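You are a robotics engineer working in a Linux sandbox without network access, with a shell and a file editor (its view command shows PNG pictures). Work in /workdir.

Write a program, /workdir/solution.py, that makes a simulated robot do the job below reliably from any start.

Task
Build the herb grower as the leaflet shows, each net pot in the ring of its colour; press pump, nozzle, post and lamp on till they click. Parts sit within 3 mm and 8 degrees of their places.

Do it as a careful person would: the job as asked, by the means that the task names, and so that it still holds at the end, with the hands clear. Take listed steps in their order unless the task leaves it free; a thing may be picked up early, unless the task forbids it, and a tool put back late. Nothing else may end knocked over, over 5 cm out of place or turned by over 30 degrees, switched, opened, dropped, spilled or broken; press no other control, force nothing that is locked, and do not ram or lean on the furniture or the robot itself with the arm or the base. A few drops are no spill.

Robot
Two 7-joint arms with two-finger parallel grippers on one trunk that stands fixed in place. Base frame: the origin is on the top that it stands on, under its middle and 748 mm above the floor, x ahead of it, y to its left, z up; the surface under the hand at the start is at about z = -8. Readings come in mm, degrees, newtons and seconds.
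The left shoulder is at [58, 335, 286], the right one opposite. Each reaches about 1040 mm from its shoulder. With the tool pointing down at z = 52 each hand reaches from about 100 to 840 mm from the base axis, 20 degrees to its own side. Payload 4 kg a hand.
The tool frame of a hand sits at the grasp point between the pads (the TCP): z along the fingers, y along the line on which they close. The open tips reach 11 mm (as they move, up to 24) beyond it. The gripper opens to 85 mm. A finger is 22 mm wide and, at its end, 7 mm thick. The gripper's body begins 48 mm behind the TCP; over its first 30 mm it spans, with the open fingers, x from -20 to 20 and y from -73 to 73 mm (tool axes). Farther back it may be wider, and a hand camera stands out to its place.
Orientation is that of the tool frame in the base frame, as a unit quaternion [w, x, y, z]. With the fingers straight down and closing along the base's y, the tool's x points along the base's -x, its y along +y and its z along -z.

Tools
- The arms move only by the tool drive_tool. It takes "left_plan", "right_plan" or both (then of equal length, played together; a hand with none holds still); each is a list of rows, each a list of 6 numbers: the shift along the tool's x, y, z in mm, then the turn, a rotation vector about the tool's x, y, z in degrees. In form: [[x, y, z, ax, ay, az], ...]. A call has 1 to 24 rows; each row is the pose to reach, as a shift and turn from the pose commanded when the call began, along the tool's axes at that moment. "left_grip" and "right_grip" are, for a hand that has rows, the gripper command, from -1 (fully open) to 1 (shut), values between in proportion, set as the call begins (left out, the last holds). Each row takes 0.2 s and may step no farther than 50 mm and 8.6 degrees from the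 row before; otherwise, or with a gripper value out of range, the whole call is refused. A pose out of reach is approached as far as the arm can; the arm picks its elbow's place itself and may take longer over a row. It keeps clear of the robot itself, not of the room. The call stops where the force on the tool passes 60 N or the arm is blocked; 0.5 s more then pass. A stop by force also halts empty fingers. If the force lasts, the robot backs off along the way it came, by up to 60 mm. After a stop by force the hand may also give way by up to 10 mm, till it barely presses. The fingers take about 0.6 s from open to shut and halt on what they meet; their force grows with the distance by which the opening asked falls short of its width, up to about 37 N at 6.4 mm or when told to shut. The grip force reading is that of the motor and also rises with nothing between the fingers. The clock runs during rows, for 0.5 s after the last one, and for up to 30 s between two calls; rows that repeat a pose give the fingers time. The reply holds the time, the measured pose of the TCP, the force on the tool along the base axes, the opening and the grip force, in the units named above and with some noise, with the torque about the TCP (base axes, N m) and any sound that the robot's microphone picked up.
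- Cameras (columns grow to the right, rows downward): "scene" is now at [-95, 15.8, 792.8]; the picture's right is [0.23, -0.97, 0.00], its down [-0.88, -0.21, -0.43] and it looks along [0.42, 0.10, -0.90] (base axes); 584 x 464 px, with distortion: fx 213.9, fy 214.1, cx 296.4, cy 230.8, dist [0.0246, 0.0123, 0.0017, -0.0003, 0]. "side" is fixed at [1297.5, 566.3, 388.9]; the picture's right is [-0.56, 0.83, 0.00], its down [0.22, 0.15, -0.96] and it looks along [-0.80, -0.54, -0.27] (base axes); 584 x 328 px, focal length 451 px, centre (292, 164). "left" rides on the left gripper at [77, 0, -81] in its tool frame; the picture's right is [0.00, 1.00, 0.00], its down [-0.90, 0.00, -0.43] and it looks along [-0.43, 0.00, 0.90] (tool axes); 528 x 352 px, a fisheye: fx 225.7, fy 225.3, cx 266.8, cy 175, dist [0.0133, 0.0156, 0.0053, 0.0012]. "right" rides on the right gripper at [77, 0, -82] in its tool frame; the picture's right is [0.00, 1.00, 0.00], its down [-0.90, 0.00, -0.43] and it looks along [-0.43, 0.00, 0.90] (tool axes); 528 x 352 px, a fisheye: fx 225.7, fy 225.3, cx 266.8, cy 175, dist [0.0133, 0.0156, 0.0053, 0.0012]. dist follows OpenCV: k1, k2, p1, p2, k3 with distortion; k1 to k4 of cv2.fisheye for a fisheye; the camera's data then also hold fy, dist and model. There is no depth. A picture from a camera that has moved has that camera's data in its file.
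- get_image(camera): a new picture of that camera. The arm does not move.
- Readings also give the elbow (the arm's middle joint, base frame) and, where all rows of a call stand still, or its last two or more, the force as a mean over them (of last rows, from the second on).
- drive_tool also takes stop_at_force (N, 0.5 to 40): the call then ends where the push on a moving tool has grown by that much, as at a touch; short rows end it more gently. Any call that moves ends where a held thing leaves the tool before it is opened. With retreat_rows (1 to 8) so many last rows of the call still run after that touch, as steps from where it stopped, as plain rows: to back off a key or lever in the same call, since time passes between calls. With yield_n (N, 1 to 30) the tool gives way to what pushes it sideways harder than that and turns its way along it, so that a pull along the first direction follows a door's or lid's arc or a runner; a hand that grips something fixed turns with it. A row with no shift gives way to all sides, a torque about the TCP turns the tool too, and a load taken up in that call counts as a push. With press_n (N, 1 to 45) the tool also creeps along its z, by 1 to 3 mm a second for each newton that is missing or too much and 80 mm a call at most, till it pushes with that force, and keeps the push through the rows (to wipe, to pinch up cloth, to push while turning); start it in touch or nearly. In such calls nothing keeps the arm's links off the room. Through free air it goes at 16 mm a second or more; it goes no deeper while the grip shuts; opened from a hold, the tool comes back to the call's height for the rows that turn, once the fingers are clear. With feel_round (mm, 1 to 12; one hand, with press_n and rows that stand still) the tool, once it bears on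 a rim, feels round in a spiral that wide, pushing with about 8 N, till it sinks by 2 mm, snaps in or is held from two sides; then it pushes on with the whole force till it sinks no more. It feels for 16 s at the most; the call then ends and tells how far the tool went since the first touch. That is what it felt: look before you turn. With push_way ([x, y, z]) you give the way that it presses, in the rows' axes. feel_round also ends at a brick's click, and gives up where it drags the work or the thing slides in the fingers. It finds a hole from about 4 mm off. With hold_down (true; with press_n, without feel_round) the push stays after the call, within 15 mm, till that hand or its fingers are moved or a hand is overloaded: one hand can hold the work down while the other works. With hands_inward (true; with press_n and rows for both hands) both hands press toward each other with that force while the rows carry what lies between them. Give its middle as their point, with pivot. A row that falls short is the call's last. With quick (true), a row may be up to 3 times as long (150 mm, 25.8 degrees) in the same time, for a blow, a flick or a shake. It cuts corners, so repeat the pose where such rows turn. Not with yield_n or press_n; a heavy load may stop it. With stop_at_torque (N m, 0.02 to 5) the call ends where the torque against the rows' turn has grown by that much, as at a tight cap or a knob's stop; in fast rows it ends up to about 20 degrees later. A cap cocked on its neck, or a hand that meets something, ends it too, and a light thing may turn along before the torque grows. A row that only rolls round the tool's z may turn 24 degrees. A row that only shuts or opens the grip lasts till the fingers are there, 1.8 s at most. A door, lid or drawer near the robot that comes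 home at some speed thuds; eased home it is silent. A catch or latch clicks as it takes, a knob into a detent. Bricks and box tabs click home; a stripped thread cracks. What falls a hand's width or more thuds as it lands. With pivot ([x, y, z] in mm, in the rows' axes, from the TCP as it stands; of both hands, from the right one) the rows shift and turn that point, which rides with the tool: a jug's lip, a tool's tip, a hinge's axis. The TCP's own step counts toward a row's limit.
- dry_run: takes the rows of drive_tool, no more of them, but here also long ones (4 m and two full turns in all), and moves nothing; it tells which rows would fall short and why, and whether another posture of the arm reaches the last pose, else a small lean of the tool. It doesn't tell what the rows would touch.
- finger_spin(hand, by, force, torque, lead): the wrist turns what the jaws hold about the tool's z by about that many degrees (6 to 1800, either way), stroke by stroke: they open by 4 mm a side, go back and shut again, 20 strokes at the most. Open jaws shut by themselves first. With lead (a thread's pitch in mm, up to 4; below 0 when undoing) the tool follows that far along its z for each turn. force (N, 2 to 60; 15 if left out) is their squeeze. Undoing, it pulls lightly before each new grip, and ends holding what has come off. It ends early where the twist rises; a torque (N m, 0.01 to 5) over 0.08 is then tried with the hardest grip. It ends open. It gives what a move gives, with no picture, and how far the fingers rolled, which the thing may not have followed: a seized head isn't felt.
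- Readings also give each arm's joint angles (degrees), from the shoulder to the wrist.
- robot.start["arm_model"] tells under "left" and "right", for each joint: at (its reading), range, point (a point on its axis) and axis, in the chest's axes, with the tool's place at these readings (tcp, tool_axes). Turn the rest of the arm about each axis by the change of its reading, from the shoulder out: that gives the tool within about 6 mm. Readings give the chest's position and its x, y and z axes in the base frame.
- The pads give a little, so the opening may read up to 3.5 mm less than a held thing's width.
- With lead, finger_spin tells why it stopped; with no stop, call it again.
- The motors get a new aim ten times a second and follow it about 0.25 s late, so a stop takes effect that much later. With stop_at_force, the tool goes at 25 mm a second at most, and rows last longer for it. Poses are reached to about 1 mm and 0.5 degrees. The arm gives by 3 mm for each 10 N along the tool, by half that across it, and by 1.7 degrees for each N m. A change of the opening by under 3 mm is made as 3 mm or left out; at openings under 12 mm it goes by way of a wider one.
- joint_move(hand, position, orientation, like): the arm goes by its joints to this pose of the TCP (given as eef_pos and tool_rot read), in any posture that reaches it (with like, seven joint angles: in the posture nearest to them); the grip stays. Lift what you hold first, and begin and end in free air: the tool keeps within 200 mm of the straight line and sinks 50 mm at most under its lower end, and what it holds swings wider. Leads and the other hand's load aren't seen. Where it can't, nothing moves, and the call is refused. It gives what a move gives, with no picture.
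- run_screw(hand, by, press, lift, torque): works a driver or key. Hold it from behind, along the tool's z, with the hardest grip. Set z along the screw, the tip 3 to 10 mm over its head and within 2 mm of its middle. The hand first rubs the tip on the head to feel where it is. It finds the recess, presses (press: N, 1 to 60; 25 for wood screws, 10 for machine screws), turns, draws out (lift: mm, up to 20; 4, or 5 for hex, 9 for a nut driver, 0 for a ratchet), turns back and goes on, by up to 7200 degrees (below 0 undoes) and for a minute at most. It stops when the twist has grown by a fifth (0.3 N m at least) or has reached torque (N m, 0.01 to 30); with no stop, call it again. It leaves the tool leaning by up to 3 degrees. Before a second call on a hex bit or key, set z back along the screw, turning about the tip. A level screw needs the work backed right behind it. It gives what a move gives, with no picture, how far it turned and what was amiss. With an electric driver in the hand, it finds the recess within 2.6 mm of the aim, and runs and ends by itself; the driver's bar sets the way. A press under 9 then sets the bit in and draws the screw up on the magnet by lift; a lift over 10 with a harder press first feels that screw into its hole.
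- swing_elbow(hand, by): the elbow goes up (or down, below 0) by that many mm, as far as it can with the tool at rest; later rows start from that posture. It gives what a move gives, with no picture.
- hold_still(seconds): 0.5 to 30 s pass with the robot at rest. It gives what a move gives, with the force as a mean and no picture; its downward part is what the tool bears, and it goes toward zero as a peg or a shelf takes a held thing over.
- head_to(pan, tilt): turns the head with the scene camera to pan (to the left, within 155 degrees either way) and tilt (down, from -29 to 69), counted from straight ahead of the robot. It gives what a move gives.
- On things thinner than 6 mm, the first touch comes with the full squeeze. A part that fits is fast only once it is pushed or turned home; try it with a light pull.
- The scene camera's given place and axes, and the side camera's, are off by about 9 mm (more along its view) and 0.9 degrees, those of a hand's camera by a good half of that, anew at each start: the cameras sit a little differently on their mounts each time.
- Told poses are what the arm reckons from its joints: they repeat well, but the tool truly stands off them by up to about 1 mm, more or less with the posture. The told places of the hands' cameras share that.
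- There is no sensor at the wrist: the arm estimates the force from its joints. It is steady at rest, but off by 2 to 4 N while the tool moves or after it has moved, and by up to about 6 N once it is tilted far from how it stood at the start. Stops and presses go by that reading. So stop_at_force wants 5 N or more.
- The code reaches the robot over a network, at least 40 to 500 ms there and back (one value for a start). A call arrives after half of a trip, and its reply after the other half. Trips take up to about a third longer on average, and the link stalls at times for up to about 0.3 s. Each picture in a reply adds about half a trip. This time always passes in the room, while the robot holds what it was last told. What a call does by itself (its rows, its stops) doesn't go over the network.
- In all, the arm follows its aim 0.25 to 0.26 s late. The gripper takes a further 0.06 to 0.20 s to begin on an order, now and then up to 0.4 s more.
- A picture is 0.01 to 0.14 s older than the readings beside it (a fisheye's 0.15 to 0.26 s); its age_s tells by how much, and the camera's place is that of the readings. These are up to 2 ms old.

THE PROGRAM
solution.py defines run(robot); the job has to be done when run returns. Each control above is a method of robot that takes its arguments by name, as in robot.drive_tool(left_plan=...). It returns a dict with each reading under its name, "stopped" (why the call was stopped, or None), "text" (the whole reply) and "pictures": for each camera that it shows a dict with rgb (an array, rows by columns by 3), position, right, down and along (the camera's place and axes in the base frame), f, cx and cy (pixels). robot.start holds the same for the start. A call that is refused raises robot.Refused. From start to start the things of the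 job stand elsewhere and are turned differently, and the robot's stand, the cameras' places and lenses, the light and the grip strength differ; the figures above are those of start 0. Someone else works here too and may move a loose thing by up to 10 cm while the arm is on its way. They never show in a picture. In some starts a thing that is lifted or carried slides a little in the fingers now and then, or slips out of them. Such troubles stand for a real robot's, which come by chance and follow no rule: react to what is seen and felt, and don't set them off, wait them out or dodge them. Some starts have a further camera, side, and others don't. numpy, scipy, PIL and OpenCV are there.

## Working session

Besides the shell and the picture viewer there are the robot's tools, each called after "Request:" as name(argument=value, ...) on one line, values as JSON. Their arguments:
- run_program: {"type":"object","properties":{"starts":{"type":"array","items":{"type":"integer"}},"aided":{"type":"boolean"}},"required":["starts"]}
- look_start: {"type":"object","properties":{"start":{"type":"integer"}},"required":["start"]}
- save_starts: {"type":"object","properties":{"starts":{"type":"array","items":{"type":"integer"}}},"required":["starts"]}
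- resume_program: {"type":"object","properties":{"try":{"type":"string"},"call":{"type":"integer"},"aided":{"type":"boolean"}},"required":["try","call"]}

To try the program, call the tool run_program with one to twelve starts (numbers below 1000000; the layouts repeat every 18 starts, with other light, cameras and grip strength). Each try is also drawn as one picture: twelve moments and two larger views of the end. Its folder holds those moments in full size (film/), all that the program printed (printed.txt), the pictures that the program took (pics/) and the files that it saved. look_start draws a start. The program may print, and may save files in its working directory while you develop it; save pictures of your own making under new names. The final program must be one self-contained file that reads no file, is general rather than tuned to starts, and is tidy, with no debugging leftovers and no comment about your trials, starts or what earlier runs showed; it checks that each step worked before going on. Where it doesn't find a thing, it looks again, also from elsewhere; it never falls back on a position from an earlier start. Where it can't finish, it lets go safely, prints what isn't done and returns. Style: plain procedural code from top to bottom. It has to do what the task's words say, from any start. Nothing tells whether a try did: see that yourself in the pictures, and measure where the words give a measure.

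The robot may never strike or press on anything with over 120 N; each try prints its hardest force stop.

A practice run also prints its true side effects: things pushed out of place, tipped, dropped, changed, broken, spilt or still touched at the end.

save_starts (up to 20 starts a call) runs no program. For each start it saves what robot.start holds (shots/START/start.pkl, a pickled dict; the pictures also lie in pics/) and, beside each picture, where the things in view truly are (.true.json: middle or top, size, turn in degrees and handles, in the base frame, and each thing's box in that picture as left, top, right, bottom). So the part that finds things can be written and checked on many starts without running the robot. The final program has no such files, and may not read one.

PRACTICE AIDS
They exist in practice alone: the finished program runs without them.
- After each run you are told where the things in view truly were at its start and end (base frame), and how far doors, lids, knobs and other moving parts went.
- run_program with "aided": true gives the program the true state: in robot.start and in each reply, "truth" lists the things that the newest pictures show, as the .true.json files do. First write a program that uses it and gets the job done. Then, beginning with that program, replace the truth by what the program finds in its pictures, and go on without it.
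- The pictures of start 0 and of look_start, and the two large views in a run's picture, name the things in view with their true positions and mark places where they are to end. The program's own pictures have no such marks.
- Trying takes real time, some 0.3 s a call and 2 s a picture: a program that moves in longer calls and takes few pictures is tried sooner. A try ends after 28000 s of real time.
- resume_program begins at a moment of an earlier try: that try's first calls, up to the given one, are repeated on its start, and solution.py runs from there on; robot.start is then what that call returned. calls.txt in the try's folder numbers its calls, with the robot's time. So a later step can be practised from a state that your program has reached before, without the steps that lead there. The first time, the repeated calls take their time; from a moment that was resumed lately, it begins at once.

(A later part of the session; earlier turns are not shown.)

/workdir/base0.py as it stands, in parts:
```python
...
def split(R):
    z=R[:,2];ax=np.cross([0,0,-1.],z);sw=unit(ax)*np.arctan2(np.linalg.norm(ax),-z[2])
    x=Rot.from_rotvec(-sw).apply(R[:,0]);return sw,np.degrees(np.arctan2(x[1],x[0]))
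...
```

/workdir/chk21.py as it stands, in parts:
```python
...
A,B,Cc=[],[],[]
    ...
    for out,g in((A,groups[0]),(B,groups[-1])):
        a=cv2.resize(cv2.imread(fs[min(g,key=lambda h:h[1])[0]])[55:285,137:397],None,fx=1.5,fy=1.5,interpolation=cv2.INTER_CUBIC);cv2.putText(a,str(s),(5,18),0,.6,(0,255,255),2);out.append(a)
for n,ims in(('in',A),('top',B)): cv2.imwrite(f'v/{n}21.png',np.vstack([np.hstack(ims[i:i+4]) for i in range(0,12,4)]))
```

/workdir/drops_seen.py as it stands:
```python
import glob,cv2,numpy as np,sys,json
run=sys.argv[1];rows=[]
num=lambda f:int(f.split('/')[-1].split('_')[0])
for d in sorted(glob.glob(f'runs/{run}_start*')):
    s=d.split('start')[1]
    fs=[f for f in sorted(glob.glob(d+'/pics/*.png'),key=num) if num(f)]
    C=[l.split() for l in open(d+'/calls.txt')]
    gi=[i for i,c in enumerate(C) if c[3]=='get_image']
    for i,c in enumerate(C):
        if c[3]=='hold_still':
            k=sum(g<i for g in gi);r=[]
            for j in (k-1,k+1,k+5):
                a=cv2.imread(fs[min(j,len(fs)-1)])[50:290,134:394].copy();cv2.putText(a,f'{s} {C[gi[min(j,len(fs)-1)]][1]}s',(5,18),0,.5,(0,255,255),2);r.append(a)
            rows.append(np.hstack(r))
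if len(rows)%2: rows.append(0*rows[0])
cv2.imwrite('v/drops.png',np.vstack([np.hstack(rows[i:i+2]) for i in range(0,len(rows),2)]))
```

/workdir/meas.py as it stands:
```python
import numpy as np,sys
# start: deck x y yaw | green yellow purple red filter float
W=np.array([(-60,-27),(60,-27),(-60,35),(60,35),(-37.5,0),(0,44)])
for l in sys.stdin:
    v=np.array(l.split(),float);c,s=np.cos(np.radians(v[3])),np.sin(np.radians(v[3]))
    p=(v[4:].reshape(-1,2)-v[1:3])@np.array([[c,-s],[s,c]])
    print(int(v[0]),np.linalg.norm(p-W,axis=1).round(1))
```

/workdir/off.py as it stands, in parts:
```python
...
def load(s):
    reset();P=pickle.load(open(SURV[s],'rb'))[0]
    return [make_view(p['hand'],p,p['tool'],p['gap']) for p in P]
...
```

Request:
run_program(starts=[108,111,112,114,117,120,500001,777777,123457,999998,314159,271828])

```text
start 108: the program ran to its end; ended at 965 s after 500 calls; force stops 0; side effects: none; picture: runs/022_start108/film.png
truly, at the start (base frame, mm): herb grower tank middle [448.0, -128.0, 32.0], turned 70.0 degrees; filter block middle [687.0, 109.0, 14.0], turned 168.0 degrees; level float middle [683.0, 55.0, 38.0], turned -76.0 degrees; planting deck middle [429.0, 291.0, 11.0], turned 3.0 degrees; green net pot middle [713.0, 230.0, 20.0], turned -18.0 degrees; peat pellet middle [589.0, -172.0, 23.0], turned -14.0 degrees; seedling dome middle [631.0, 73.0, 13.0], turned 76.0 degrees; yellow net pot middle [705.0, 168.0, 20.0], turned -21.0 degrees; peat pellet middle [585.0, 95.0, 23.0], turned 166.0 degrees; seedling dome middle [586.0, -3.0, 13.0], turned 166.0 degrees; purple net pot middle [479.0, -291.0, 20.0], turned -14.0 degrees; peat pellet middle [575.0, -220.0, 23.0], turned 99.0 degrees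; seedling dome middle [419.0, -287.0, 13.0], turned 76.0 degrees; red net pot middle [661.0, -6.0, 20.0], turned 0.0 degrees; peat pellet middle [561.0, -262.0, 23.0], turned 59.0 degrees; seedling dome middle [467.0, 22.0, 13.0], turned 152.0 degrees
truly, at the end (base frame, mm): herb grower tank middle [451.0, -129.0, 32.0], turned 70.0 degrees; filter block middle [451.0, -169.0, 18.0], turned 70.0 degrees; level float middle [422.0, -119.0, 42.0], turned -51.0 degrees; planting deck middle [464.0, -134.0, 72.0], turned 70.0 degrees; green net pot middle [470.0, -199.0, 61.0], turned -6.0 degrees; peat pellet middle [451.0, -64.0, 68.0], turned 19.0 degrees; seedling dome middle [470.0, -199.0, 89.0], turned -4.0 degrees; yellow net pot middle [510.0, -86.0, 61.0], turned 107.0 degrees; peat pellet middle [411.0, -179.0, 68.0], turned -157.0 degrees; seedling dome middle [411.0, -179.0, 89.0], turned 52.0 degrees; purple net pot middle [411.0, -179.0, 61.0], turned 58.0 degrees; peat pellet middle [469.0, -199.0, 68.0], turned -13.0 degrees; seedling dome middle [511.0, -86.0, 89.0], turned 164.0 degrees; red net pot middle [451.0, -64.0, 61.0], turned -17.0 degrees; peat pellet middle [510.0, -86.0, 68.0], turned 149.0 degrees; seedling dome middle [451.0, -64.0, 89.0], turned 76.0 degrees
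The herb grower is built.

start 111: the program ran to its end; ended at 897 s after 520 calls; force stops 0; side effects: none; picture: runs/022_start111/film.png
truly, at the start (base frame, mm): herb grower tank middle [457.0, 32.0, 30.0], turned 84.0 degrees; filter block middle [672.0, 317.0, 12.0], turned 178.0 degrees; level float middle [671.0, 246.0, 36.0], turned -175.0 degrees; planting deck middle [372.0, 450.0, 10.0], turned -96.0 degrees; green net pot middle [678.0, 446.0, 18.0], turned 25.0 degrees; peat pellet middle [607.0, -64.0, 22.0], turned -114.0 degrees; seedling dome middle [616.0, 262.0, 12.0], turned 89.0 degrees; yellow net pot middle [663.0, 379.0, 18.0], turned -4.0 degrees; peat pellet middle [560.0, 284.0, 22.0], turned -170.0 degrees; seedling dome middle [554.0, 183.0, 12.0], turned 179.0 degrees; purple net pot middle [547.0, -127.0, 18.0], turned -1.0 degrees; peat pellet middle [648.0, -12.0, 22.0], turned 13.0 degrees; seedling dome middle [487.0, -135.0, 12.0], turned 89.0 degrees; red net pot middle [618.0, 190.0, 18.0], turned -3.0 degrees; peat pellet middle [619.0, -134.0, 22.0], turned 42.0 degrees; seedling dome middle [496.0, 177.0, 12.0], turned 179.0 degrees
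truly, at the end (base frame, mm): herb grower tank middle [461.0, 29.0, 30.0], turned 84.0 degrees; filter block middle [471.0, -10.0, 16.0], turned 84.0 degrees; level float middle [431.0, 32.0, 40.0], turned 150.0 degrees; planting deck middle [475.0, 27.0, 71.0], turned 84.0 degrees; green net pot middle [497.0, -36.0, 59.0], turned 73.0 degrees; peat pellet middle [497.0, -35.0, 67.0], turned -150.0 degrees; seedling dome middle [448.0, 90.0, 88.0], turned 178.0 degrees; yellow net pot middle [509.0, 84.0, 59.0], turned 5.0 degrees; peat pellet middle [435.0, -29.0, 67.0], turned -154.0 degrees; seedling dome middle [497.0, -36.0, 88.0], turned 119.0 degrees; purple net pot middle [435.0, -29.0, 59.0], turned 54.0 degrees; peat pellet middle [509.0, 84.0, 67.0], turned -109.0 degrees; seedling dome middle [435.0, -29.0, 88.0], turned 171.0 degrees; red net pot middle [447.0, 90.0, 59.0], turned 83.0 degrees; peat pellet middle [447.0, 91.0, 67.0], turned 67.0 degrees; seedling dome middle [509.0, 84.0, 88.0], turned 99.0 degrees
The herb grower is built.

start 112: the program ran to its end; ended at 927 s after 476 calls; force stops 0; side effects: none; picture: runs/022_start112/film.png
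truly, at the start (base frame, mm): herb grower tank middle [479.0, -15.0, 25.0], turned 87.0 degrees; filter block middle [689.0, 231.0, 7.0], turned -162.0 degrees; level float middle [539.0, 212.0, 31.0], turned 177.0 degrees; planting deck middle [428.0, 326.0, 4.0], turned 80.0 degrees; green net pot middle [692.0, 374.0, 13.0], turned -11.0 degrees; peat pellet middle [644.0, -173.0, 16.0], turned -40.0 degrees; seedling dome middle [628.0, 198.0, 6.0], turned 87.0 degrees; yellow net pot middle [678.0, 312.0, 13.0], turned -3.0 degrees; peat pellet middle [578.0, 210.0, 16.0], turned 177.0 degrees; seedling dome middle [564.0, 120.0, 6.0], turned 177.0 degrees; purple net pot middle [549.0, -189.0, 13.0], turned -3.0 degrees; peat pellet middle [651.0, -95.0, 16.0], turned -84.0 degrees; seedling dome middle [489.0, -196.0, 6.0], turned 87.0 degrees; red net pot middle [640.0, 136.0, 13.0], turned -7.0 degrees; peat pellet middle [599.0, -192.0, 16.0], turned 87.0 degrees; seedling dome middle [504.0, 123.0, 6.0], turned 177.0 degrees
truly, at the end (base frame, mm): herb grower tank middle [480.0, -17.0, 25.0], turned 87.0 degrees; filter block middle [493.0, -55.0, 11.0], turned 87.0 degrees; level float middle [450.0, -15.0, 35.0], turned -133.0 degrees; planting deck middle [495.0, -17.0, 65.0], turned 87.0 degrees; green net pot middle [519.0, -79.0, 54.0], turned -48.0 degrees; peat pellet middle [526.0, 42.0, 61.0], turned -6.0 degrees; seedling dome middle [464.0, 46.0, 82.0], turned 180.0 degrees; yellow net pot middle [526.0, 41.0, 54.0], turned 24.0 degrees; peat pellet middle [457.0, -75.0, 61.0], turned -176.0 degrees; seedling dome middle [519.0, -78.0, 82.0], turned 112.0 degrees; purple net pot middle [457.0, -75.0, 54.0], turned 63.0 degrees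; peat pellet middle [463.0, 45.0, 61.0], turned -169.0 degrees; seedling dome middle [457.0, -75.0, 82.0], turned 134.0 degrees; red net pot middle [464.0, 45.0, 54.0], turned 59.0 degrees; peat pellet middle [519.0, -79.0, 61.0], turned 123.0 degrees; seedling dome middle [526.0, 42.0, 82.0], turned 89.0 degrees
The herb grower is built.

start 114: the program ran to its end; ended at 847 s after 488 calls; force stops 0; side effects: none; picture: runs/022_start114/film.png
truly, at the start (base frame, mm): herb grower tank middle [461.0, -33.0, 33.0], turned 88.0 degrees; filter block middle [697.0, 161.0, 15.0], turned 155.0 degrees; level float middle [553.0, 192.0, 39.0], turned 170.0 degrees; planting deck middle [349.0, 354.0, 13.0], turned 95.0 degrees; green net pot middle [718.0, 337.0, 21.0], turned -9.0 degrees; peat pellet middle [608.0, -62.0, 25.0], turned 170.0 degrees; seedling dome middle [640.0, 166.0, 15.0], turned 80.0 degrees; yellow net pot middle [707.0, 267.0, 21.0], turned -15.0 degrees; peat pellet middle [502.0, 290.0, 25.0], turned -132.0 degrees; seedling dome middle [566.0, 99.0, 15.0], turned 170.0 degrees; purple net pot middle [552.0, -223.0, 21.0], turned -154.0 degrees; peat pellet middle [608.0, -130.0, 25.0], turned 176.0 degrees; seedling dome middle [449.0, -205.0, 15.0], turned 80.0 degrees; red net pot middle [655.0, 94.0, 21.0], turned 138.0 degrees; peat pellet middle [591.0, -172.0, 25.0], turned 86.0 degrees; seedling dome middle [507.0, 109.0, 15.0], turned 170.0 degrees
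truly, at the end (base frame, mm): herb grower tank middle [465.0, -34.0, 33.0], turned 88.0 degrees; filter block middle [477.0, -72.0, 19.0], turned 88.0 degrees; level float middle [436.0, -32.0, 43.0], turned 151.0 degrees; planting deck middle [479.0, -34.0, 74.0], turned 87.0 degrees; green net pot middle [505.0, -95.0, 62.0], turned -4.0 degrees; peat pellet middle [448.0, 27.0, 70.0], turned -97.0 degrees; seedling dome middle [449.0, 27.0, 91.0], turned 14.0 degrees; yellow net pot middle [510.0, 24.0, 62.0], turned -79.0 degrees; peat pellet middle [443.0, -93.0, 70.0], turned -97.0 degrees; seedling dome middle [505.0, -96.0, 91.0], turned 107.0 degrees; purple net pot middle [443.0, -93.0, 62.0], turned 72.0 degrees; peat pellet middle [505.0, -95.0, 70.0], turned 21.0 degrees; seedling dome middle [443.0, -93.0, 91.0], turned 13.0 degrees; red net pot middle [448.0, 27.0, 62.0], turned 44.0 degrees; peat pellet middle [509.0, 25.0, 70.0], turned 2.0 degrees; seedling dome middle [510.0, 24.0, 91.0], turned 75.0 degrees
The herb grower is built.

start 117: the program ran to its end; ended at 925 s after 487 calls; force stops 0; side effects: none; picture: runs/022_start117/film.png
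truly, at the start (base frame, mm): herb grower tank middle [481.0, 85.0, 25.0], turned 102.0 degrees; filter block middle [613.0, 399.0, 7.0], turned -169.0 degrees; level float middle [472.0, 335.0, 31.0], turned -170.0 degrees; planting deck middle [293.0, 426.0, 5.0], turned -61.0 degrees; green net pot middle [588.0, 538.0, 13.0], turned 4.0 degrees; peat pellet middle [623.0, 110.0, 17.0], turned -163.0 degrees; seedling dome middle [586.0, 335.0, 7.0], turned 95.0 degrees; yellow net pot middle [587.0, 464.0, 13.0], turned 4.0 degrees; peat pellet middle [512.0, 341.0, 17.0], turned -170.0 degrees; seedling dome middle [554.0, 241.0, 7.0], turned -167.0 degrees; purple net pot middle [644.0, 28.0, 13.0], turned -178.0 degrees; peat pellet middle [632.0, -96.0, 17.0], turned 72.0 degrees; seedling dome middle [513.0, -75.0, 7.0], turned 100.0 degrees; red net pot middle [615.0, 276.0, 13.0], turned -83.0 degrees; peat pellet middle [583.0, -88.0, 17.0], turned -171.0 degrees; seedling dome middle [444.0, 226.0, 7.0], turned -170.0 degrees
truly, at the end (base frame, mm): herb grower tank middle [482.0, 85.0, 25.0], turned 102.0 degrees; filter block middle [504.0, 51.0, 11.0], turned 101.0 degrees; level float middle [453.0, 78.0, 35.0], turned -163.0 degrees; planting deck middle [496.0, 87.0, 66.0], turned 102.0 degrees; green net pot middle [536.0, 34.0, 54.0], turned -2.0 degrees; peat pellet middle [449.0, 139.0, 62.0], turned -145.0 degrees; seedling dome middle [450.0, 139.0, 83.0], turned 40.0 degrees; yellow net pot middle [511.0, 152.0, 54.0], turned -26.0 degrees; peat pellet middle [474.0, 21.0, 62.0], turned -104.0 degrees; seedling dome middle [536.0, 34.0, 83.0], turned -100.0 degrees; purple net pot middle [474.0, 21.0, 54.0], turned -108.0 degrees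; peat pellet middle [535.0, 34.0, 62.0], turned 41.0 degrees; seedling dome middle [474.0, 21.0, 83.0], turned 140.0 degrees; red net pot middle [450.0, 139.0, 54.0], turned 0.0 degrees; peat pellet middle [512.0, 151.0, 62.0], turned 121.0 degrees; seedling dome middle [512.0, 151.0, 83.0], turned 119.0 degrees
The herb grower is built.

start 120: the program ran to its end; ended at 1174 s after 610 calls; force stops 0; side effects: none; picture: runs/022_start120/film.png
truly, at the start (base frame, mm): herb grower tank middle [461.0, -144.0, 25.0], turned 106.0 degrees; filter block middle [592.0, 186.0, 7.0], turned -161.0 degrees; level float middle [624.0, 3.0, 31.0], turned 9.0 degrees; planting deck middle [252.0, 188.0, 5.0], turned -85.0 degrees; green net pot middle [557.0, 309.0, 13.0], turned 49.0 degrees; peat pellet middle [589.0, -70.0, 17.0], turned -168.0 degrees; seedling dome middle [572.0, 126.0, 7.0], turned 101.0 degrees; yellow net pot middle [563.0, 238.0, 13.0], turned 21.0 degrees; peat pellet middle [521.0, 127.0, 17.0], turned -169.0 degrees; seedling dome middle [510.0, 15.0, 7.0], turned -173.0 degrees; purple net pot middle [625.0, -294.0, 13.0], turned 18.0 degrees; peat pellet middle [629.0, -104.0, 17.0], turned -177.0 degrees; seedling dome middle [529.0, -289.0, 7.0], turned 101.0 degrees; red net pot middle [598.0, 58.0, 13.0], turned -6.0 degrees; peat pellet middle [682.0, -290.0, 17.0], turned 97.0 degrees; seedling dome middle [440.0, 9.0, 7.0], turned 126.0 degrees
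truly, at the end (base frame, mm): herb grower tank middle [464.0, -143.0, 25.0], turned 106.0 degrees; filter block middle [487.0, -176.0, 11.0], turned 106.0 degrees; level float middle [435.0, -152.0, 35.0], turned 37.0 degrees; planting deck middle [478.0, -139.0, 66.0], turned 106.0 degrees; green net pot middle [519.0, -189.0, 54.0], turned 56.0 degrees; peat pellet middle [519.0, -189.0, 62.0], turned -39.0 degrees; seedling dome middle [488.0, -75.0, 83.0], turned 38.0 degrees; yellow net pot middle [488.0, -75.0, 54.0], turned 116.0 degrees; peat pellet middle [487.0, -74.0, 62.0], turned -118.0 degrees; seedling dome middle [518.0, -189.0, 83.0], turned 43.0 degrees; purple net pot middle [461.0, -206.0, 54.0], turned 101.0 degrees; peat pellet middle [428.0, -91.0, 62.0], turned -60.0 degrees; seedling dome middle [461.0, -207.0, 83.0], turned 145.0 degrees; red net pot middle [428.0, -91.0, 54.0], turned -155.0 degrees; peat pellet middle [461.0, -206.0, 62.0], turned -151.0 degrees; seedling dome middle [429.0, -92.0, 83.0], turned -36.0 degrees
The herb grower is built.

start 500001: the program ran to its end; ended at 1051 s after 547 calls; force stops 0; side effects: none; picture: runs/022_start500001/film.png
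truly, at the start (base frame, mm): herb grower tank middle [508.0, -100.0, 30.0], turned 80.0 degrees; filter block middle [712.0, 84.0, 12.0], turned 87.0 degrees; level float middle [677.0, -115.0, 36.0], turned 53.0 degrees; planting deck middle [329.0, 315.0, 9.0], turned 50.0 degrees; green net pot middle [739.0, 314.0, 18.0], turned -5.0 degrees; peat pellet middle [635.0, -56.0, 21.0], turned 161.0 degrees; seedling dome middle [661.0, 127.0, 11.0], turned 79.0 degrees; yellow net pot middle [711.0, 200.0, 18.0], turned -34.0 degrees; peat pellet middle [609.0, 148.0, 21.0], turned 164.0 degrees; seedling dome middle [588.0, 59.0, 11.0], turned 169.0 degrees; purple net pot middle [531.0, -245.0, 18.0], turned -11.0 degrees; peat pellet middle [614.0, -165.0, 21.0], turned 171.0 degrees; seedling dome middle [470.0, -244.0, 11.0], turned 79.0 degrees; red net pot middle [649.0, 58.0, 18.0], turned -11.0 degrees; peat pellet middle [576.0, -291.0, 21.0], turned -77.0 degrees; seedling dome middle [527.0, 67.0, 11.0], turned 163.0 degrees
truly, at the end (base frame, mm): herb grower tank middle [512.0, -102.0, 30.0], turned 80.0 degrees; filter block middle [520.0, -141.0, 16.0], turned 80.0 degrees; level float middle [483.0, -97.0, 40.0], turned 71.0 degrees; planting deck middle [527.0, -104.0, 70.0], turned 80.0 degrees; green net pot middle [544.0, -168.0, 59.0], turned -49.0 degrees; peat pellet middle [564.0, -49.0, 66.0], turned -123.0 degrees; seedling dome middle [564.0, -50.0, 87.0], turned -36.0 degrees; yellow net pot middle [564.0, -50.0, 59.0], turned 80.0 degrees; peat pellet middle [482.0, -157.0, 66.0], turned 27.0 degrees; seedling dome middle [544.0, -167.0, 87.0], turned 127.0 degrees; purple net pot middle [482.0, -157.0, 59.0], turned -39.0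 degrees; peat pellet middle [543.0, -168.0, 66.0], turned -130.0 degrees; seedling dome middle [482.0, -157.0, 87.0], turned -163.0 degrees; red net pot middle [503.0, -39.0, 59.0], turned -153.0 degrees; peat pellet middle [503.0, -39.0, 66.0], turned 7.0 degrees; seedling dome middle [503.0, -39.0, 87.0], turned -105.0 degrees
The herb grower is built.

start 777777: the program ran to its end; ended at 913 s after 520 calls; force stops 0; side effects: none; picture: runs/022_start777777/film.png
truly, at the start (base frame, mm): herb grower tank middle [508.0, -100.0, 33.0], turned 80.0 degrees; filter block middle [712.0, 84.0, 15.0], turned 87.0 degrees; level float middle [677.0, -115.0, 39.0], turned 53.0 degrees; planting deck middle [329.0, 315.0, 13.0], turned 50.0 degrees; green net pot middle [739.0, 314.0, 21.0], turned -5.0 degrees; peat pellet middle [635.0, -56.0, 25.0], turned 161.0 degrees; seedling dome middle [661.0, 127.0, 15.0], turned 79.0 degrees; yellow net pot middle [711.0, 200.0, 21.0], turned -34.0 degrees; peat pellet middle [609.0, 148.0, 25.0], turned 164.0 degrees; seedling dome middle [588.0, 59.0, 15.0], turned 169.0 degrees; purple net pot middle [531.0, -245.0, 21.0], turned -11.0 degrees; peat pellet middle [614.0, -165.0, 25.0], turned 171.0 degrees; seedling dome middle [470.0, -244.0, 15.0], turned 79.0 degrees; red net pot middle [649.0, 58.0, 21.0], turned -11.0 degrees; peat pellet middle [576.0, -291.0, 25.0], turned -77.0 degrees; seedling dome middle [527.0, 67.0, 15.0], turned 163.0 degrees
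truly, at the end (base frame, mm): herb grower tank middle [510.0, -101.0, 33.0], turned 80.0 degrees; filter block middle [518.0, -141.0, 19.0], turned 80.0 degrees; level float middle [481.0, -96.0, 43.0], turned 12.0 degrees; planting deck middle [524.0, -104.0, 74.0], turned 80.0 degrees; green net pot middle [541.0, -168.0, 62.0], turned -51.0 degrees; peat pellet middle [561.0, -50.0, 70.0], turned 150.0 degrees; seedling dome middle [561.0, -50.0, 91.0], turned 21.0 degrees; yellow net pot middle [561.0, -50.0, 62.0], turned -91.0 degrees; peat pellet middle [479.0, -157.0, 70.0], turned 150.0 degrees; seedling dome middle [541.0, -168.0, 91.0], turned -20.0 degrees; purple net pot middle [479.0, -157.0, 62.0], turned -168.0 degrees; peat pellet middle [500.0, -39.0, 70.0], turned 167.0 degrees; seedling dome middle [479.0, -157.0, 91.0], turned -60.0 degrees; red net pot middle [500.0, -39.0, 62.0], turned -144.0 degrees; peat pellet middle [540.0, -168.0, 70.0], turned -69.0 degrees; seedling dome middle [500.0, -38.0, 91.0], turned -142.0 degrees
The herb grower is built.

start 123457: the program ran to its end; ended at 1027 s after 550 calls; force stops 0; side effects: none; picture: runs/022_start123457/film.png
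truly, at the start (base frame, mm): herb grower tank middle [400.0, -74.0, 25.0], turned 75.0 degrees; filter block middle [642.0, 69.0, 7.0], turned 107.0 degrees; level float middle [512.0, 163.0, 31.0], turned 168.0 degrees; planting deck middle [367.0, 294.0, 5.0], turned 13.0 degrees; green net pot middle [687.0, 306.0, 13.0], turned 8.0 degrees; peat pellet middle [567.0, -115.0, 17.0], turned 134.0 degrees; seedling dome middle [599.0, 135.0, 7.0], turned 78.0 degrees; yellow net pot middle [670.0, 231.0, 13.0], turned -10.0 degrees; peat pellet middle [658.0, 172.0, 17.0], turned 88.0 degrees; seedling dome middle [524.0, 69.0, 7.0], turned 168.0 degrees; purple net pot middle [478.0, -265.0, 13.0], turned -30.0 degrees; peat pellet middle [545.0, -173.0, 17.0], turned 79.0 degrees; seedling dome middle [400.0, -232.0, 7.0], turned 78.0 degrees; red net pot middle [584.0, 67.0, 13.0], turned -12.0 degrees; peat pellet middle [540.0, -273.0, 17.0], turned -45.0 degrees; seedling dome middle [434.0, 80.0, 7.0], turned 164.0 degrees
truly, at the end (base frame, mm): herb grower tank middle [401.0, -75.0, 25.0], turned 76.0 degrees; filter block middle [405.0, -115.0, 11.0], turned 75.0 degrees; level float middle [372.0, -68.0, 35.0], turned 93.0 degrees; planting deck middle [414.0, -79.0, 66.0], turned 76.0 degrees; green net pot middle [425.0, -144.0, 54.0], turned -35.0 degrees; peat pellet middle [455.0, -28.0, 62.0], turned -132.0 degrees; seedling dome middle [456.0, -29.0, 83.0], turned 42.0 degrees; yellow net pot middle [456.0, -28.0, 54.0], turned -75.0 degrees; peat pellet middle [366.0, -128.0, 62.0], turned 19.0 degrees; seedling dome middle [365.0, -127.0, 83.0], turned 159.0 degrees; purple net pot middle [365.0, -127.0, 54.0], turned -9.0 degrees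; peat pellet middle [395.0, -12.0, 62.0], turned -157.0 degrees; seedling dome middle [426.0, -145.0, 83.0], turned 79.0 degrees; red net pot middle [395.0, -11.0, 54.0], turned -17.0 degrees; peat pellet middle [425.0, -144.0, 62.0], turned -40.0 degrees; seedling dome middle [395.0, -12.0, 83.0], turned 148.0 degrees
The herb grower is built.

start 999998: the program ran to its end; ended at 941 s after 528 calls; force stops 0; side effects: none; picture: runs/022_start999998/film.png
truly, at the start (base frame, mm): herb grower tank middle [496.0, 27.0, 32.0], turned 103.0 degrees; filter block middle [620.0, 302.0, 14.0], turned 20.0 degrees; level float middle [411.0, 283.0, 38.0], turned -164.0 degrees; planting deck middle [227.0, 376.0, 12.0], turned -96.0 degrees; green net pot middle [576.0, 461.0, 20.0], turned 5.0 degrees; peat pellet middle [643.0, 55.0, 24.0], turned 171.0 degrees; seedling dome middle [568.0, 276.0, 14.0], turned 102.0 degrees; yellow net pot middle [604.0, 374.0, 20.0], turned 16.0 degrees; peat pellet middle [517.0, 276.0, 24.0], turned -168.0 degrees; seedling dome middle [526.0, 186.0, 14.0], turned -168.0 degrees; purple net pot middle [616.0, -142.0, 20.0], turned 23.0 degrees; peat pellet middle [663.0, -76.0, 24.0], turned 20.0 degrees; seedling dome middle [532.0, -140.0, 14.0], turned 102.0 degrees; red net pot middle [604.0, 219.0, 20.0], turned -11.0 degrees; peat pellet middle [694.0, -157.0, 24.0], turned 107.0 degrees; seedling dome middle [454.0, 170.0, 14.0], turned -168.0 degrees
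truly, at the end (base frame, mm): herb grower tank middle [497.0, 26.0, 32.0], turned 103.0 degrees; filter block middle [519.0, -8.0, 18.0], turned -77.0 degrees; level float middle [468.0, 19.0, 42.0], turned -97.0 degrees; planting deck middle [511.0, 29.0, 73.0], turned 103.0 degrees; green net pot middle [552.0, -23.0, 61.0], turned 41.0 degrees; peat pellet middle [463.0, 80.0, 69.0], turned -104.0 degrees; seedling dome middle [525.0, 93.0, 90.0], turned 18.0 degrees; yellow net pot middle [524.0, 93.0, 61.0], turned 24.0 degrees; peat pellet middle [491.0, -37.0, 69.0], turned -76.0 degrees; seedling dome middle [552.0, -23.0, 90.0], turned 109.0 degrees; purple net pot middle [491.0, -37.0, 61.0], turned 46.0 degrees; peat pellet middle [552.0, -23.0, 69.0], turned 59.0 degrees; seedling dome middle [492.0, -37.0, 90.0], turned 120.0 degrees; red net pot middle [464.0, 80.0, 61.0], turned 81.0 degrees; peat pellet middle [524.0, 93.0, 69.0], turned 108.0 degrees; seedling dome middle [464.0, 80.0, 90.0], turned 72.0 degrees
The herb grower is built.

start 314159: the program ran to its end; ended at 902 s after 505 calls; force stops 0; side effects: none; picture: runs/022_start314159/film.png
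truly, at the start (base frame, mm): herb grower tank middle [515.0, -139.0, 26.0], turned 95.0 degrees; filter block middle [629.0, 192.0, 8.0], turned -168.0 degrees; level float middle [446.0, 107.0, 32.0], turned -167.0 degrees; planting deck middle [356.0, 230.0, 6.0], turned 106.0 degrees; green net pot middle [589.0, 331.0, 14.0], turned 8.0 degrees; peat pellet middle [643.0, -97.0, 18.0], turned -165.0 degrees; seedling dome middle [586.0, 127.0, 8.0], turned 103.0 degrees; yellow net pot middle [607.0, 252.0, 14.0], turned 14.0 degrees; peat pellet middle [535.0, 126.0, 18.0], turned -167.0 degrees; seedling dome middle [555.0, 25.0, 8.0], turned -165.0 degrees; purple net pot middle [658.0, -285.0, 14.0], turned 37.0 degrees; peat pellet middle [696.0, -217.0, 18.0], turned 39.0 degrees; seedling dome middle [683.0, -150.0, 8.0], turned -178.0 degrees; red net pot middle [632.0, 69.0, 14.0], turned -69.0 degrees; peat pellet middle [710.0, -259.0, 18.0], turned 95.0 degrees; seedling dome middle [488.0, 10.0, 8.0], turned 178.0 degrees
truly, at the end (base frame, mm): herb grower tank middle [471.0, -178.0, 26.0], turned 97.0 degrees; filter block middle [490.0, -213.0, 12.0], turned 98.0 degrees; level float middle [441.0, -181.0, 36.0], turned -130.0 degrees; planting deck middle [485.0, -177.0, 67.0], turned 97.0 degrees; green net pot middle [519.0, -233.0, 55.0], turned -97.0 degrees; peat pellet middle [458.0, -240.0, 63.0], turned -76.0 degrees; seedling dome middle [505.0, -113.0, 84.0], turned 131.0 degrees; yellow net pot middle [505.0, -114.0, 55.0], turned -159.0 degrees; peat pellet middle [505.0, -113.0, 63.0], turned -72.0 degrees; seedling dome middle [443.0, -120.0, 84.0], turned -145.0 degrees; purple net pot middle [457.0, -240.0, 55.0],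 turned 82.0 degrees; peat pellet middle [443.0, -120.0, 63.0], turned 159.0 degrees; seedling dome middle [519.0, -233.0, 84.0], turned -133.0 degrees; red net pot middle [443.0, -120.0, 55.0], turned 173.0 degrees; peat pellet middle [519.0, -233.0, 63.0], turned 25.0 degrees; seedling dome middle [457.0, -240.0, 84.0], turned -98.0 degrees
The herb grower is built.

start 271828: the program ran to its end; ended at 1085 s after 561 calls; force stops 0; side effects: none; picture: runs/022_start271828/film.png
truly, at the start (base frame, mm): herb grower tank middle [468.0, 31.0, 29.0], turned 106.0 degrees; filter block middle [610.0, 359.0, 11.0], turned 180.0 degrees; level float middle [474.0, 291.0, 35.0], turned -170.0 degrees; planting deck middle [335.0, 381.0, 8.0], turned 90.0 degrees; green net pot middle [590.0, 479.0, 17.0], turned 15.0 degrees; peat pellet middle [643.0, -49.0, 20.0], turned 162.0 degrees; seedling dome middle [565.0, 297.0, 10.0], turned 100.0 degrees; yellow net pot middle [585.0, 412.0, 17.0], turned 10.0 degrees; peat pellet middle [514.0, 298.0, 20.0], turned -170.0 degrees; seedling dome middle [534.0, 194.0, 10.0], turned -168.0 degrees; purple net pot middle [599.0, -136.0, 17.0], turned 2.0 degrees; peat pellet middle [611.0, 17.0, 20.0], turned -84.0 degrees; seedling dome middle [516.0, -118.0, 10.0], turned 100.0 degrees; red net pot middle [615.0, 237.0, 17.0], turned 15.0 degrees; peat pellet middle [674.0, -127.0, 20.0], turned -146.0 degrees; seedling dome middle [459.0, 186.0, 10.0], turned -169.0 degrees
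truly, at the end (base frame, mm): herb grower tank middle [468.0, 31.0, 29.0], turned 106.0 degrees; filter block middle [492.0, -1.0, 15.0], turned 106.0 degrees; level float middle [439.0, 22.0, 39.0], turned -147.0 degrees; planting deck middle [481.0, 34.0, 69.0], turned 106.0 degrees; green net pot middle [525.0, -16.0, 58.0], turned 47.0 degrees; peat pellet middle [492.0, 99.0, 65.0], turned -108.0 degrees; seedling dome middle [492.0, 99.0, 86.0], turned 42.0 degrees; yellow net pot middle [491.0, 99.0, 58.0], turned 8.0 degrees; peat pellet middle [465.0, -33.0, 65.0], turned -89.0 degrees; seedling dome middle [525.0, -15.0, 86.0], turned -69.0 degrees; purple net pot middle [465.0, -33.0, 58.0], turned 43.0 degrees; peat pellet middle [431.0, 83.0, 65.0], turned -28.0 degrees; seedling dome middle [465.0, -33.0, 86.0], turned 169.0 degrees; red net pot middle [431.0, 83.0, 58.0], turned 27.0 degrees; peat pellet middle [525.0, -16.0, 65.0], turned 133.0 degrees; seedling dome middle [431.0, 82.0, 86.0], turned 83.0 degrees
The herb grower is built.
```

```bash
cd /workdir && python meas.py <<'E'
108 464 -134 70 470 -199 510 -86 411 -179 451 -64 451 -169 422 -119
111 475 27 84 497 -36 509 84 435 -29 447 90 471 -10 431 32
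112 495 -17 87 519 -79 526 41 457 -75 464 45 493 -55 450 -15
114 479 -34 87 505 -95 510 24 443 -93 448 27 477 -72 436 -32
117 496 87 102 536 34 511 152 474 21 450 139 504 51 453 78
120 478 -139 106 519 -189 488 -75 461 -206 428 -91 487 -176 435 -152
500001 527 -104 80 544 -168 564 -50 482 -157 503 -39 520 -141 483 -97
777777 524 -104 80 541 -168 561 -50 479 -157 500 -39 518 -141 481 -96
123457 414 -79 76 425 -144 456 -28 365 -127 395 -11 405 -115 372 -68
999998 511 29 103 552 -23 524 93 491 -37 464 80 519 -8 468 19
314159 485 -177 97 519 -233 505 -114 457 -240 443 -120 490 -213 441 -181
271828 481 34 106 525 -16 491 99 465 -33 431 83 492 -1 439 22
E
grep -c hold_still runs/022_start*/calls.txt; python drops_seen.py 022
python - <<'E'
import re,glob,cv2,numpy as np
s=open('chk21.py').read()
s=re.sub(r'deck=\{.*\}','deck={108:(464,-134),111:(475,27),112:(495,-17),114:(479,-34),117:(496,87),120:(478,-139),500001:(527,-104),777777:(524,-104),123457:(414,-79),999998:(511,29),314159:(485,-177),271828:(481,34)}',s).replace('021_','022_').replace('21.png','22.png').replace('fx=1.5,fy=1.5','fx=1,fy=1')
exec(s)
for s in deck:
    fs=sorted(glob.glob(f'runs/022_start{s}/pics/*.png'),key=num);Cc.append(cv2.resize(cv2.imread(fs[-1])[0:322,82:446],(260,230),interpolation=cv2.INTER_AREA))
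t=[np.hstack(x) for x in zip(A,B,Cc)]
cv2.imwrite('v/all22.png',np.vstack([np.hstack(t[i:i+2]) for i in range(0,12,2)]))
ims=[]
for f in sorted(glob.glob('runs/022_start314159/film/*.png'))[:8]:
    a=cv2.resize(cv2.imread(f)[60:260,220:480],None,fx=1.5,fy=1.5);cv2.putText(a,f.split('/')[-1],(5,18),0,.6,(0,255,255),2);ims.append(a)
cv2.imwrite('v/tank.png',np.vstack([np.hstack(ims[:4]),np.hstack(ims[4:])]))
E
```

```text
108 [1.3 0.9 0.7 1.8 0.3 0.7]
111 [1.5 0.9 1.1 0.6 0.3 0.5]
112 [0.7 1.  0.1 0.8 0.6 1.1]
114 [2.2 1.  2.3 1.1 0.6 1. ]
117 [1.1 1.3 0.2 0.9 0.7 0.2]
120 [1.5 1.3 0.3 0.2 1.6 1.1]
500001 [0.9 0.4 0.1 0.2 0.5 0.9]
777777 [0.9 0.4 0.1 0.2 0.5 0.5]
123457 [0.7 1.5 1.8 1.4 0.4 0.8]
999998 [1.3 0.6 0.7 0.7 0.6 0.2]
314159 [0.3 0.5 1.  1.7 1.3 1.4]
271828 [1.5 0.6 1.2 1.  1.2 0.3]
runs/022_start108/calls.txt:0
runs/022_start111/calls.txt:2
runs/022_start112/calls.txt:0
runs/022_start114/calls.txt:0
runs/022_start117/calls.txt:0
runs/022_start120/calls.txt:1
runs/022_start123457/calls.txt:0
runs/022_start271828/calls.txt:3
runs/022_start314159/calls.txt:0
runs/022_start500001/calls.txt:0
runs/022_start777777/calls.txt:1
runs/022_start999998/calls.txt:0
108 [(39, 4), (48, 4), (117, 4)]
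111 [(35, 4), (50, 4), (125, 4)]
112 [(35, 4), (44, 4), (113, 4)]
114 [(35, 4), (44, 4), (115, 4)]
117 [(35, 4), (44, 4), (113, 4)]
120 [(53, 4), (62, 4), (145, 4)]
500001 [(39, 4), (58, 4), (127, 4)]
777777 [(39, 4), (48, 4), (117, 4)]
123457 [(39, 4), (48, 4), (126, 4)]
999998 [(47, 4), (56, 4), (125, 4)]
314159 [(40, 4), (49, 4), (118, 4)]
271828 [(51, 4), (60, 4), (129, 4)]
```

View /workdir/v/all22.png

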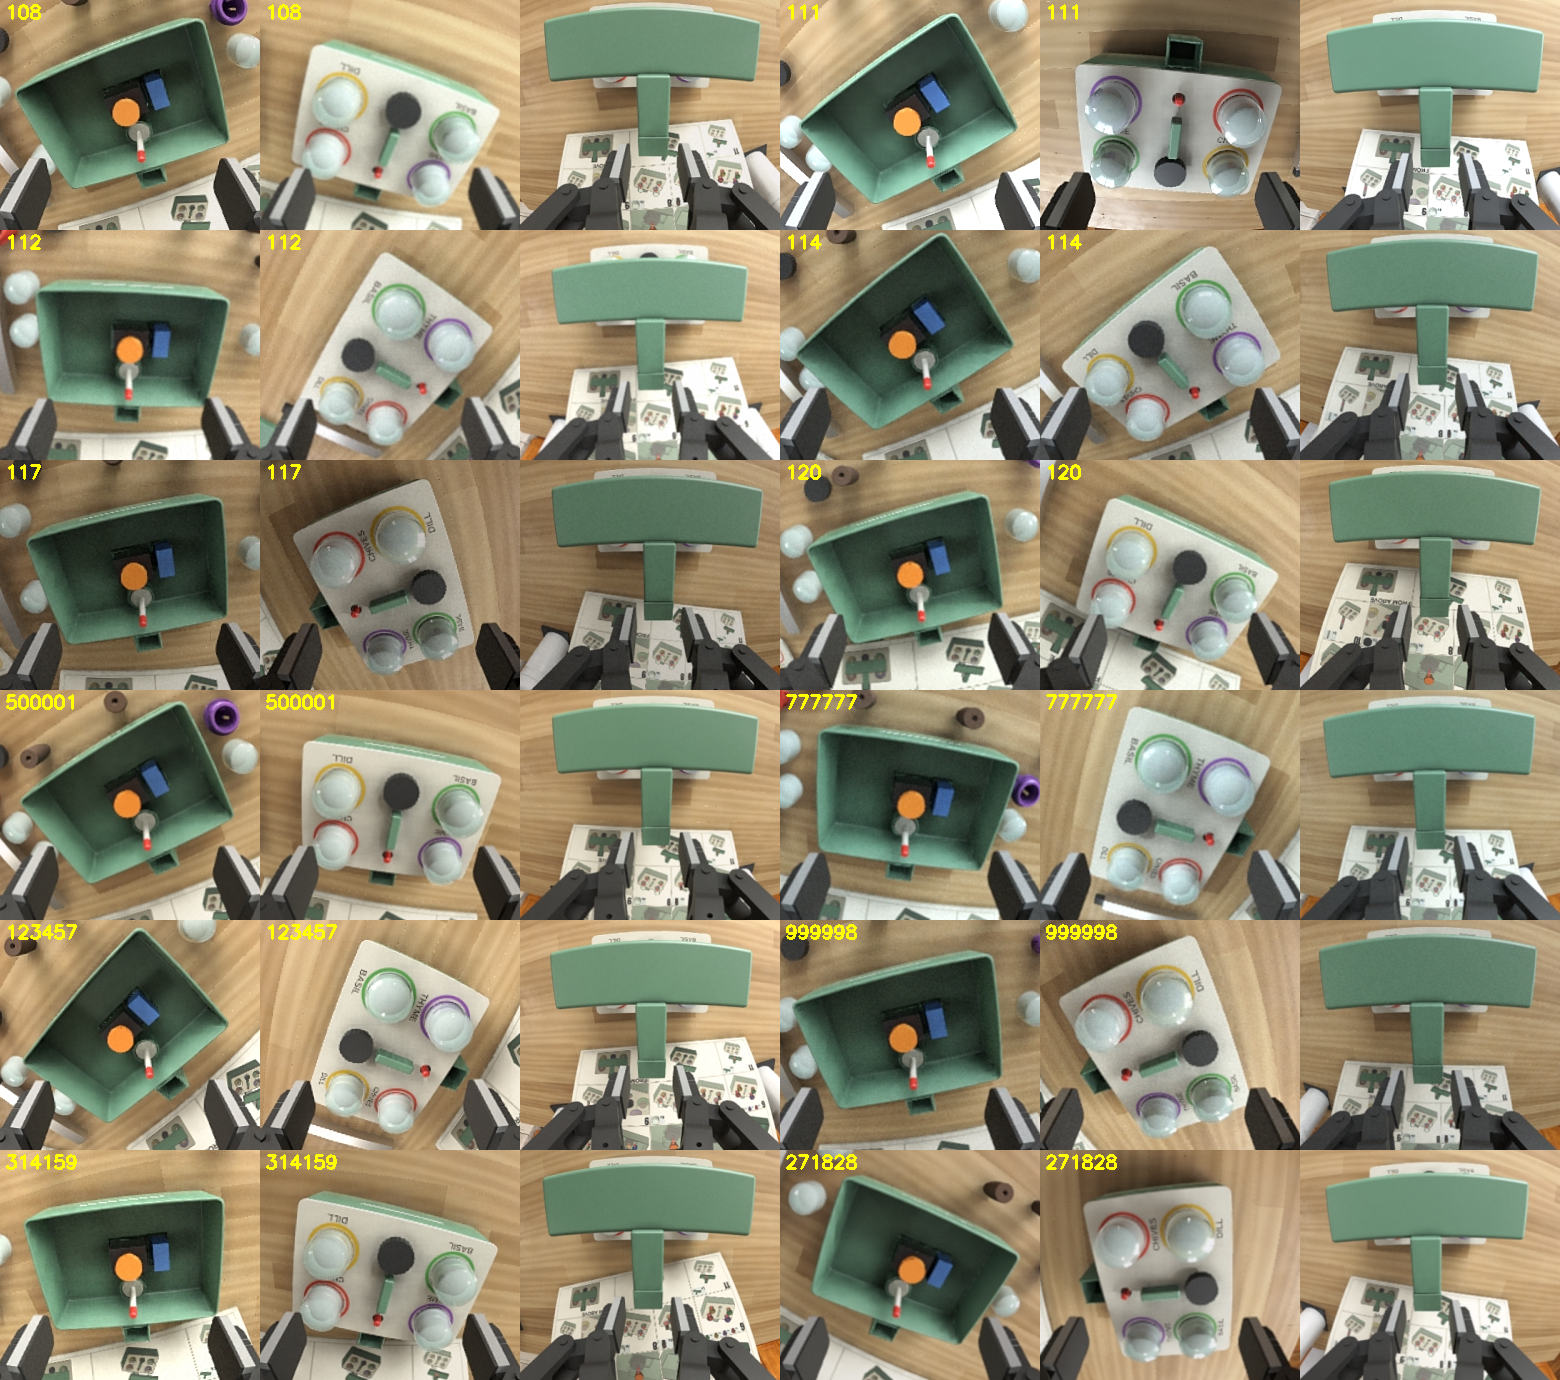

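View /workdir/v/tank.png

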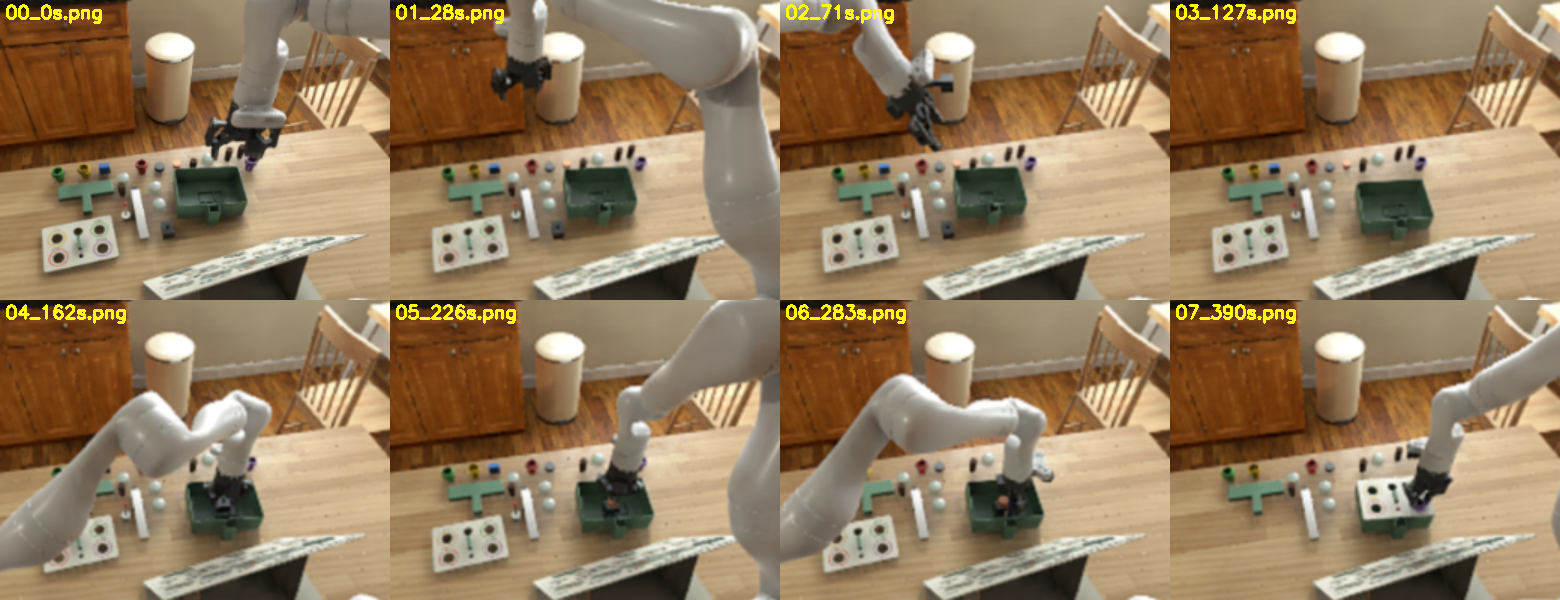

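View /workdir/v/drops.png

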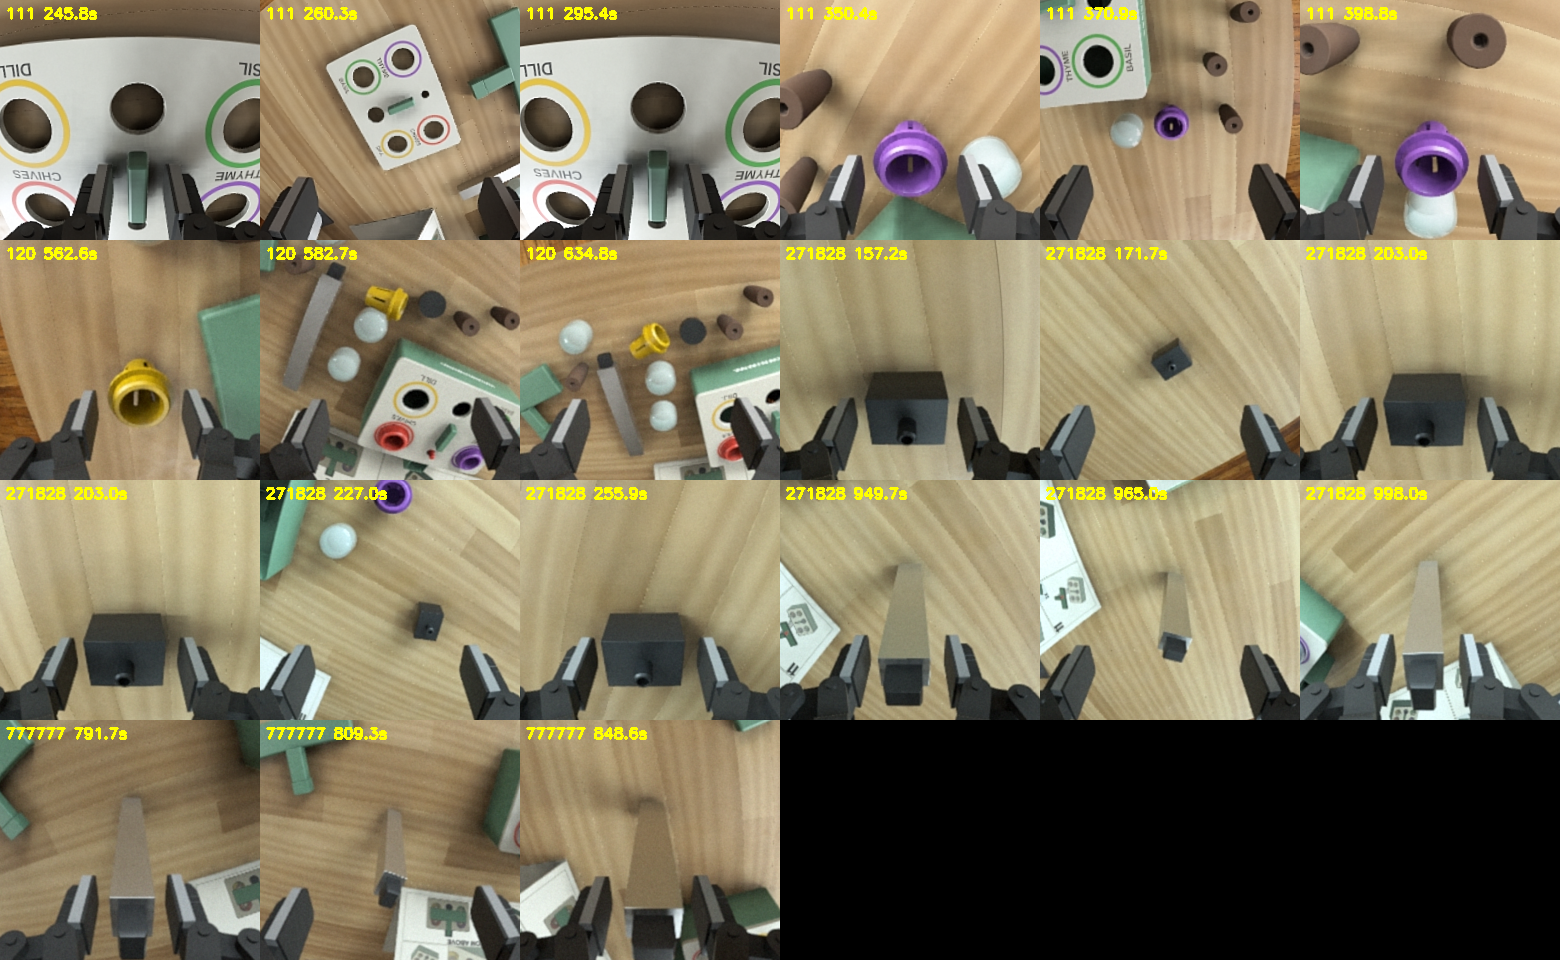

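```bash
cd /workdir && python - <<'E'
import glob,cv2,numpy as np,json
num=lambda f:int(f.split('/')[-1].split('_')[0])
d='runs/022_start500001'
fs=[f for f in sorted(glob.glob(d+'/pics/*.png'),key=num) if num(f)]
C=[l.split() for l in open(d+'/calls.txt')];gi=[i for i,c in enumerate(C) if c[3]=='get_image']
ims=[]
for j in range(43,58):
    a=cv2.resize(cv2.imread(fs[j]),None,fx=.6,fy=.6,interpolation=cv2.INTER_AREA);cv2.putText(a,f'{C[gi[j]][0]} {C[gi[j]][1]}s',(5,18),0,.55,(0,0,255),2);ims.append(a)
    print(j,C[gi[j]][:2],json.load(open(fs[j][:-3]+'json'))['position'])
cv2.imwrite('v/b.png',np.vstack([np.hstack(ims[i:i+5]) for i in range(0,15,5)]))
E
cmp solution.py runs/022_start108/solution.py && cmp solution.py runs/021_start97/solution.py && echo "final file is the one tested"; grep -n "#" solution.py | grep -v "# ----" | cut -c1-150 | sed 's/.*#/#/' 
```

```text
43 ['173', '347.4'] [403.9, 252.0, 155.3]
44 ['176', '352.7'] [402.5, 252.8, 94.2]
45 ['180', '364.8'] [238.6, 241.9, 273.5]
46 ['182', '369.0'] [291.4, 347.0, 295.2]
47 ['184', '373.8'] [366.7, 345.3, 294.9]
48 ['186', '378.4'] [386.7, 214.4, 274.2]
49 ['189', '397.5'] [362.3, 307.9, 213.5]
50 ['193', '407.4'] [364.3, 308.7, 69.2]
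51 ['197', '413.9'] [547.9, 355.1, 144.3]
52 ['200', '417.4'] [548.2, 354.0, 88.5]
53 ['206', '428.0'] [526.0, 388.7, 177.6]
54 ['209', '433.3'] [528.3, 389.2, 117.2]
55 ['213', '441.7'] [558.6, -110.8, 267.5]
56 ['216', '445.4'] [597.7, -115.5, 205.8]
57 ['221', '453.6'] [597.8, -115.7, 208.5]
final file is the one tested
# the robot, its last reply and all that is known of the scene
# pictures are balanced so that the table has this colour
# hue, saturation and value after balancing
# the ways in which a part can rest other than upright, as turns about its own axes
# grades of a match
# edges of every direction have to agree
# its sides mirror the table, so it is told by its tenon
# its print has many edges on which a fit can catch
# much alike from both sides
# yaw, width, point of contact, depth of the tips past it, their lowest z, range of tilts
# z, opening
# let go this far over the seat, as the fingers don't fit in
# what it costs to have only so much room
# the part's top would meet the palm
# the robot's own columns
# up to two stops on the way
# x, y, yaw and tilt of the tool for a look at the whole table
# stuck where it stood
# it stays in the way, seen or not
# there the robot itself stands
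# the rest get the full grip
# from where the load doesn't hide the seat
# how far over its seat a part is held up if it misses the opening
# laid on its side, it may have rolled
# where the search for a thing that has not been seen yet begins
```

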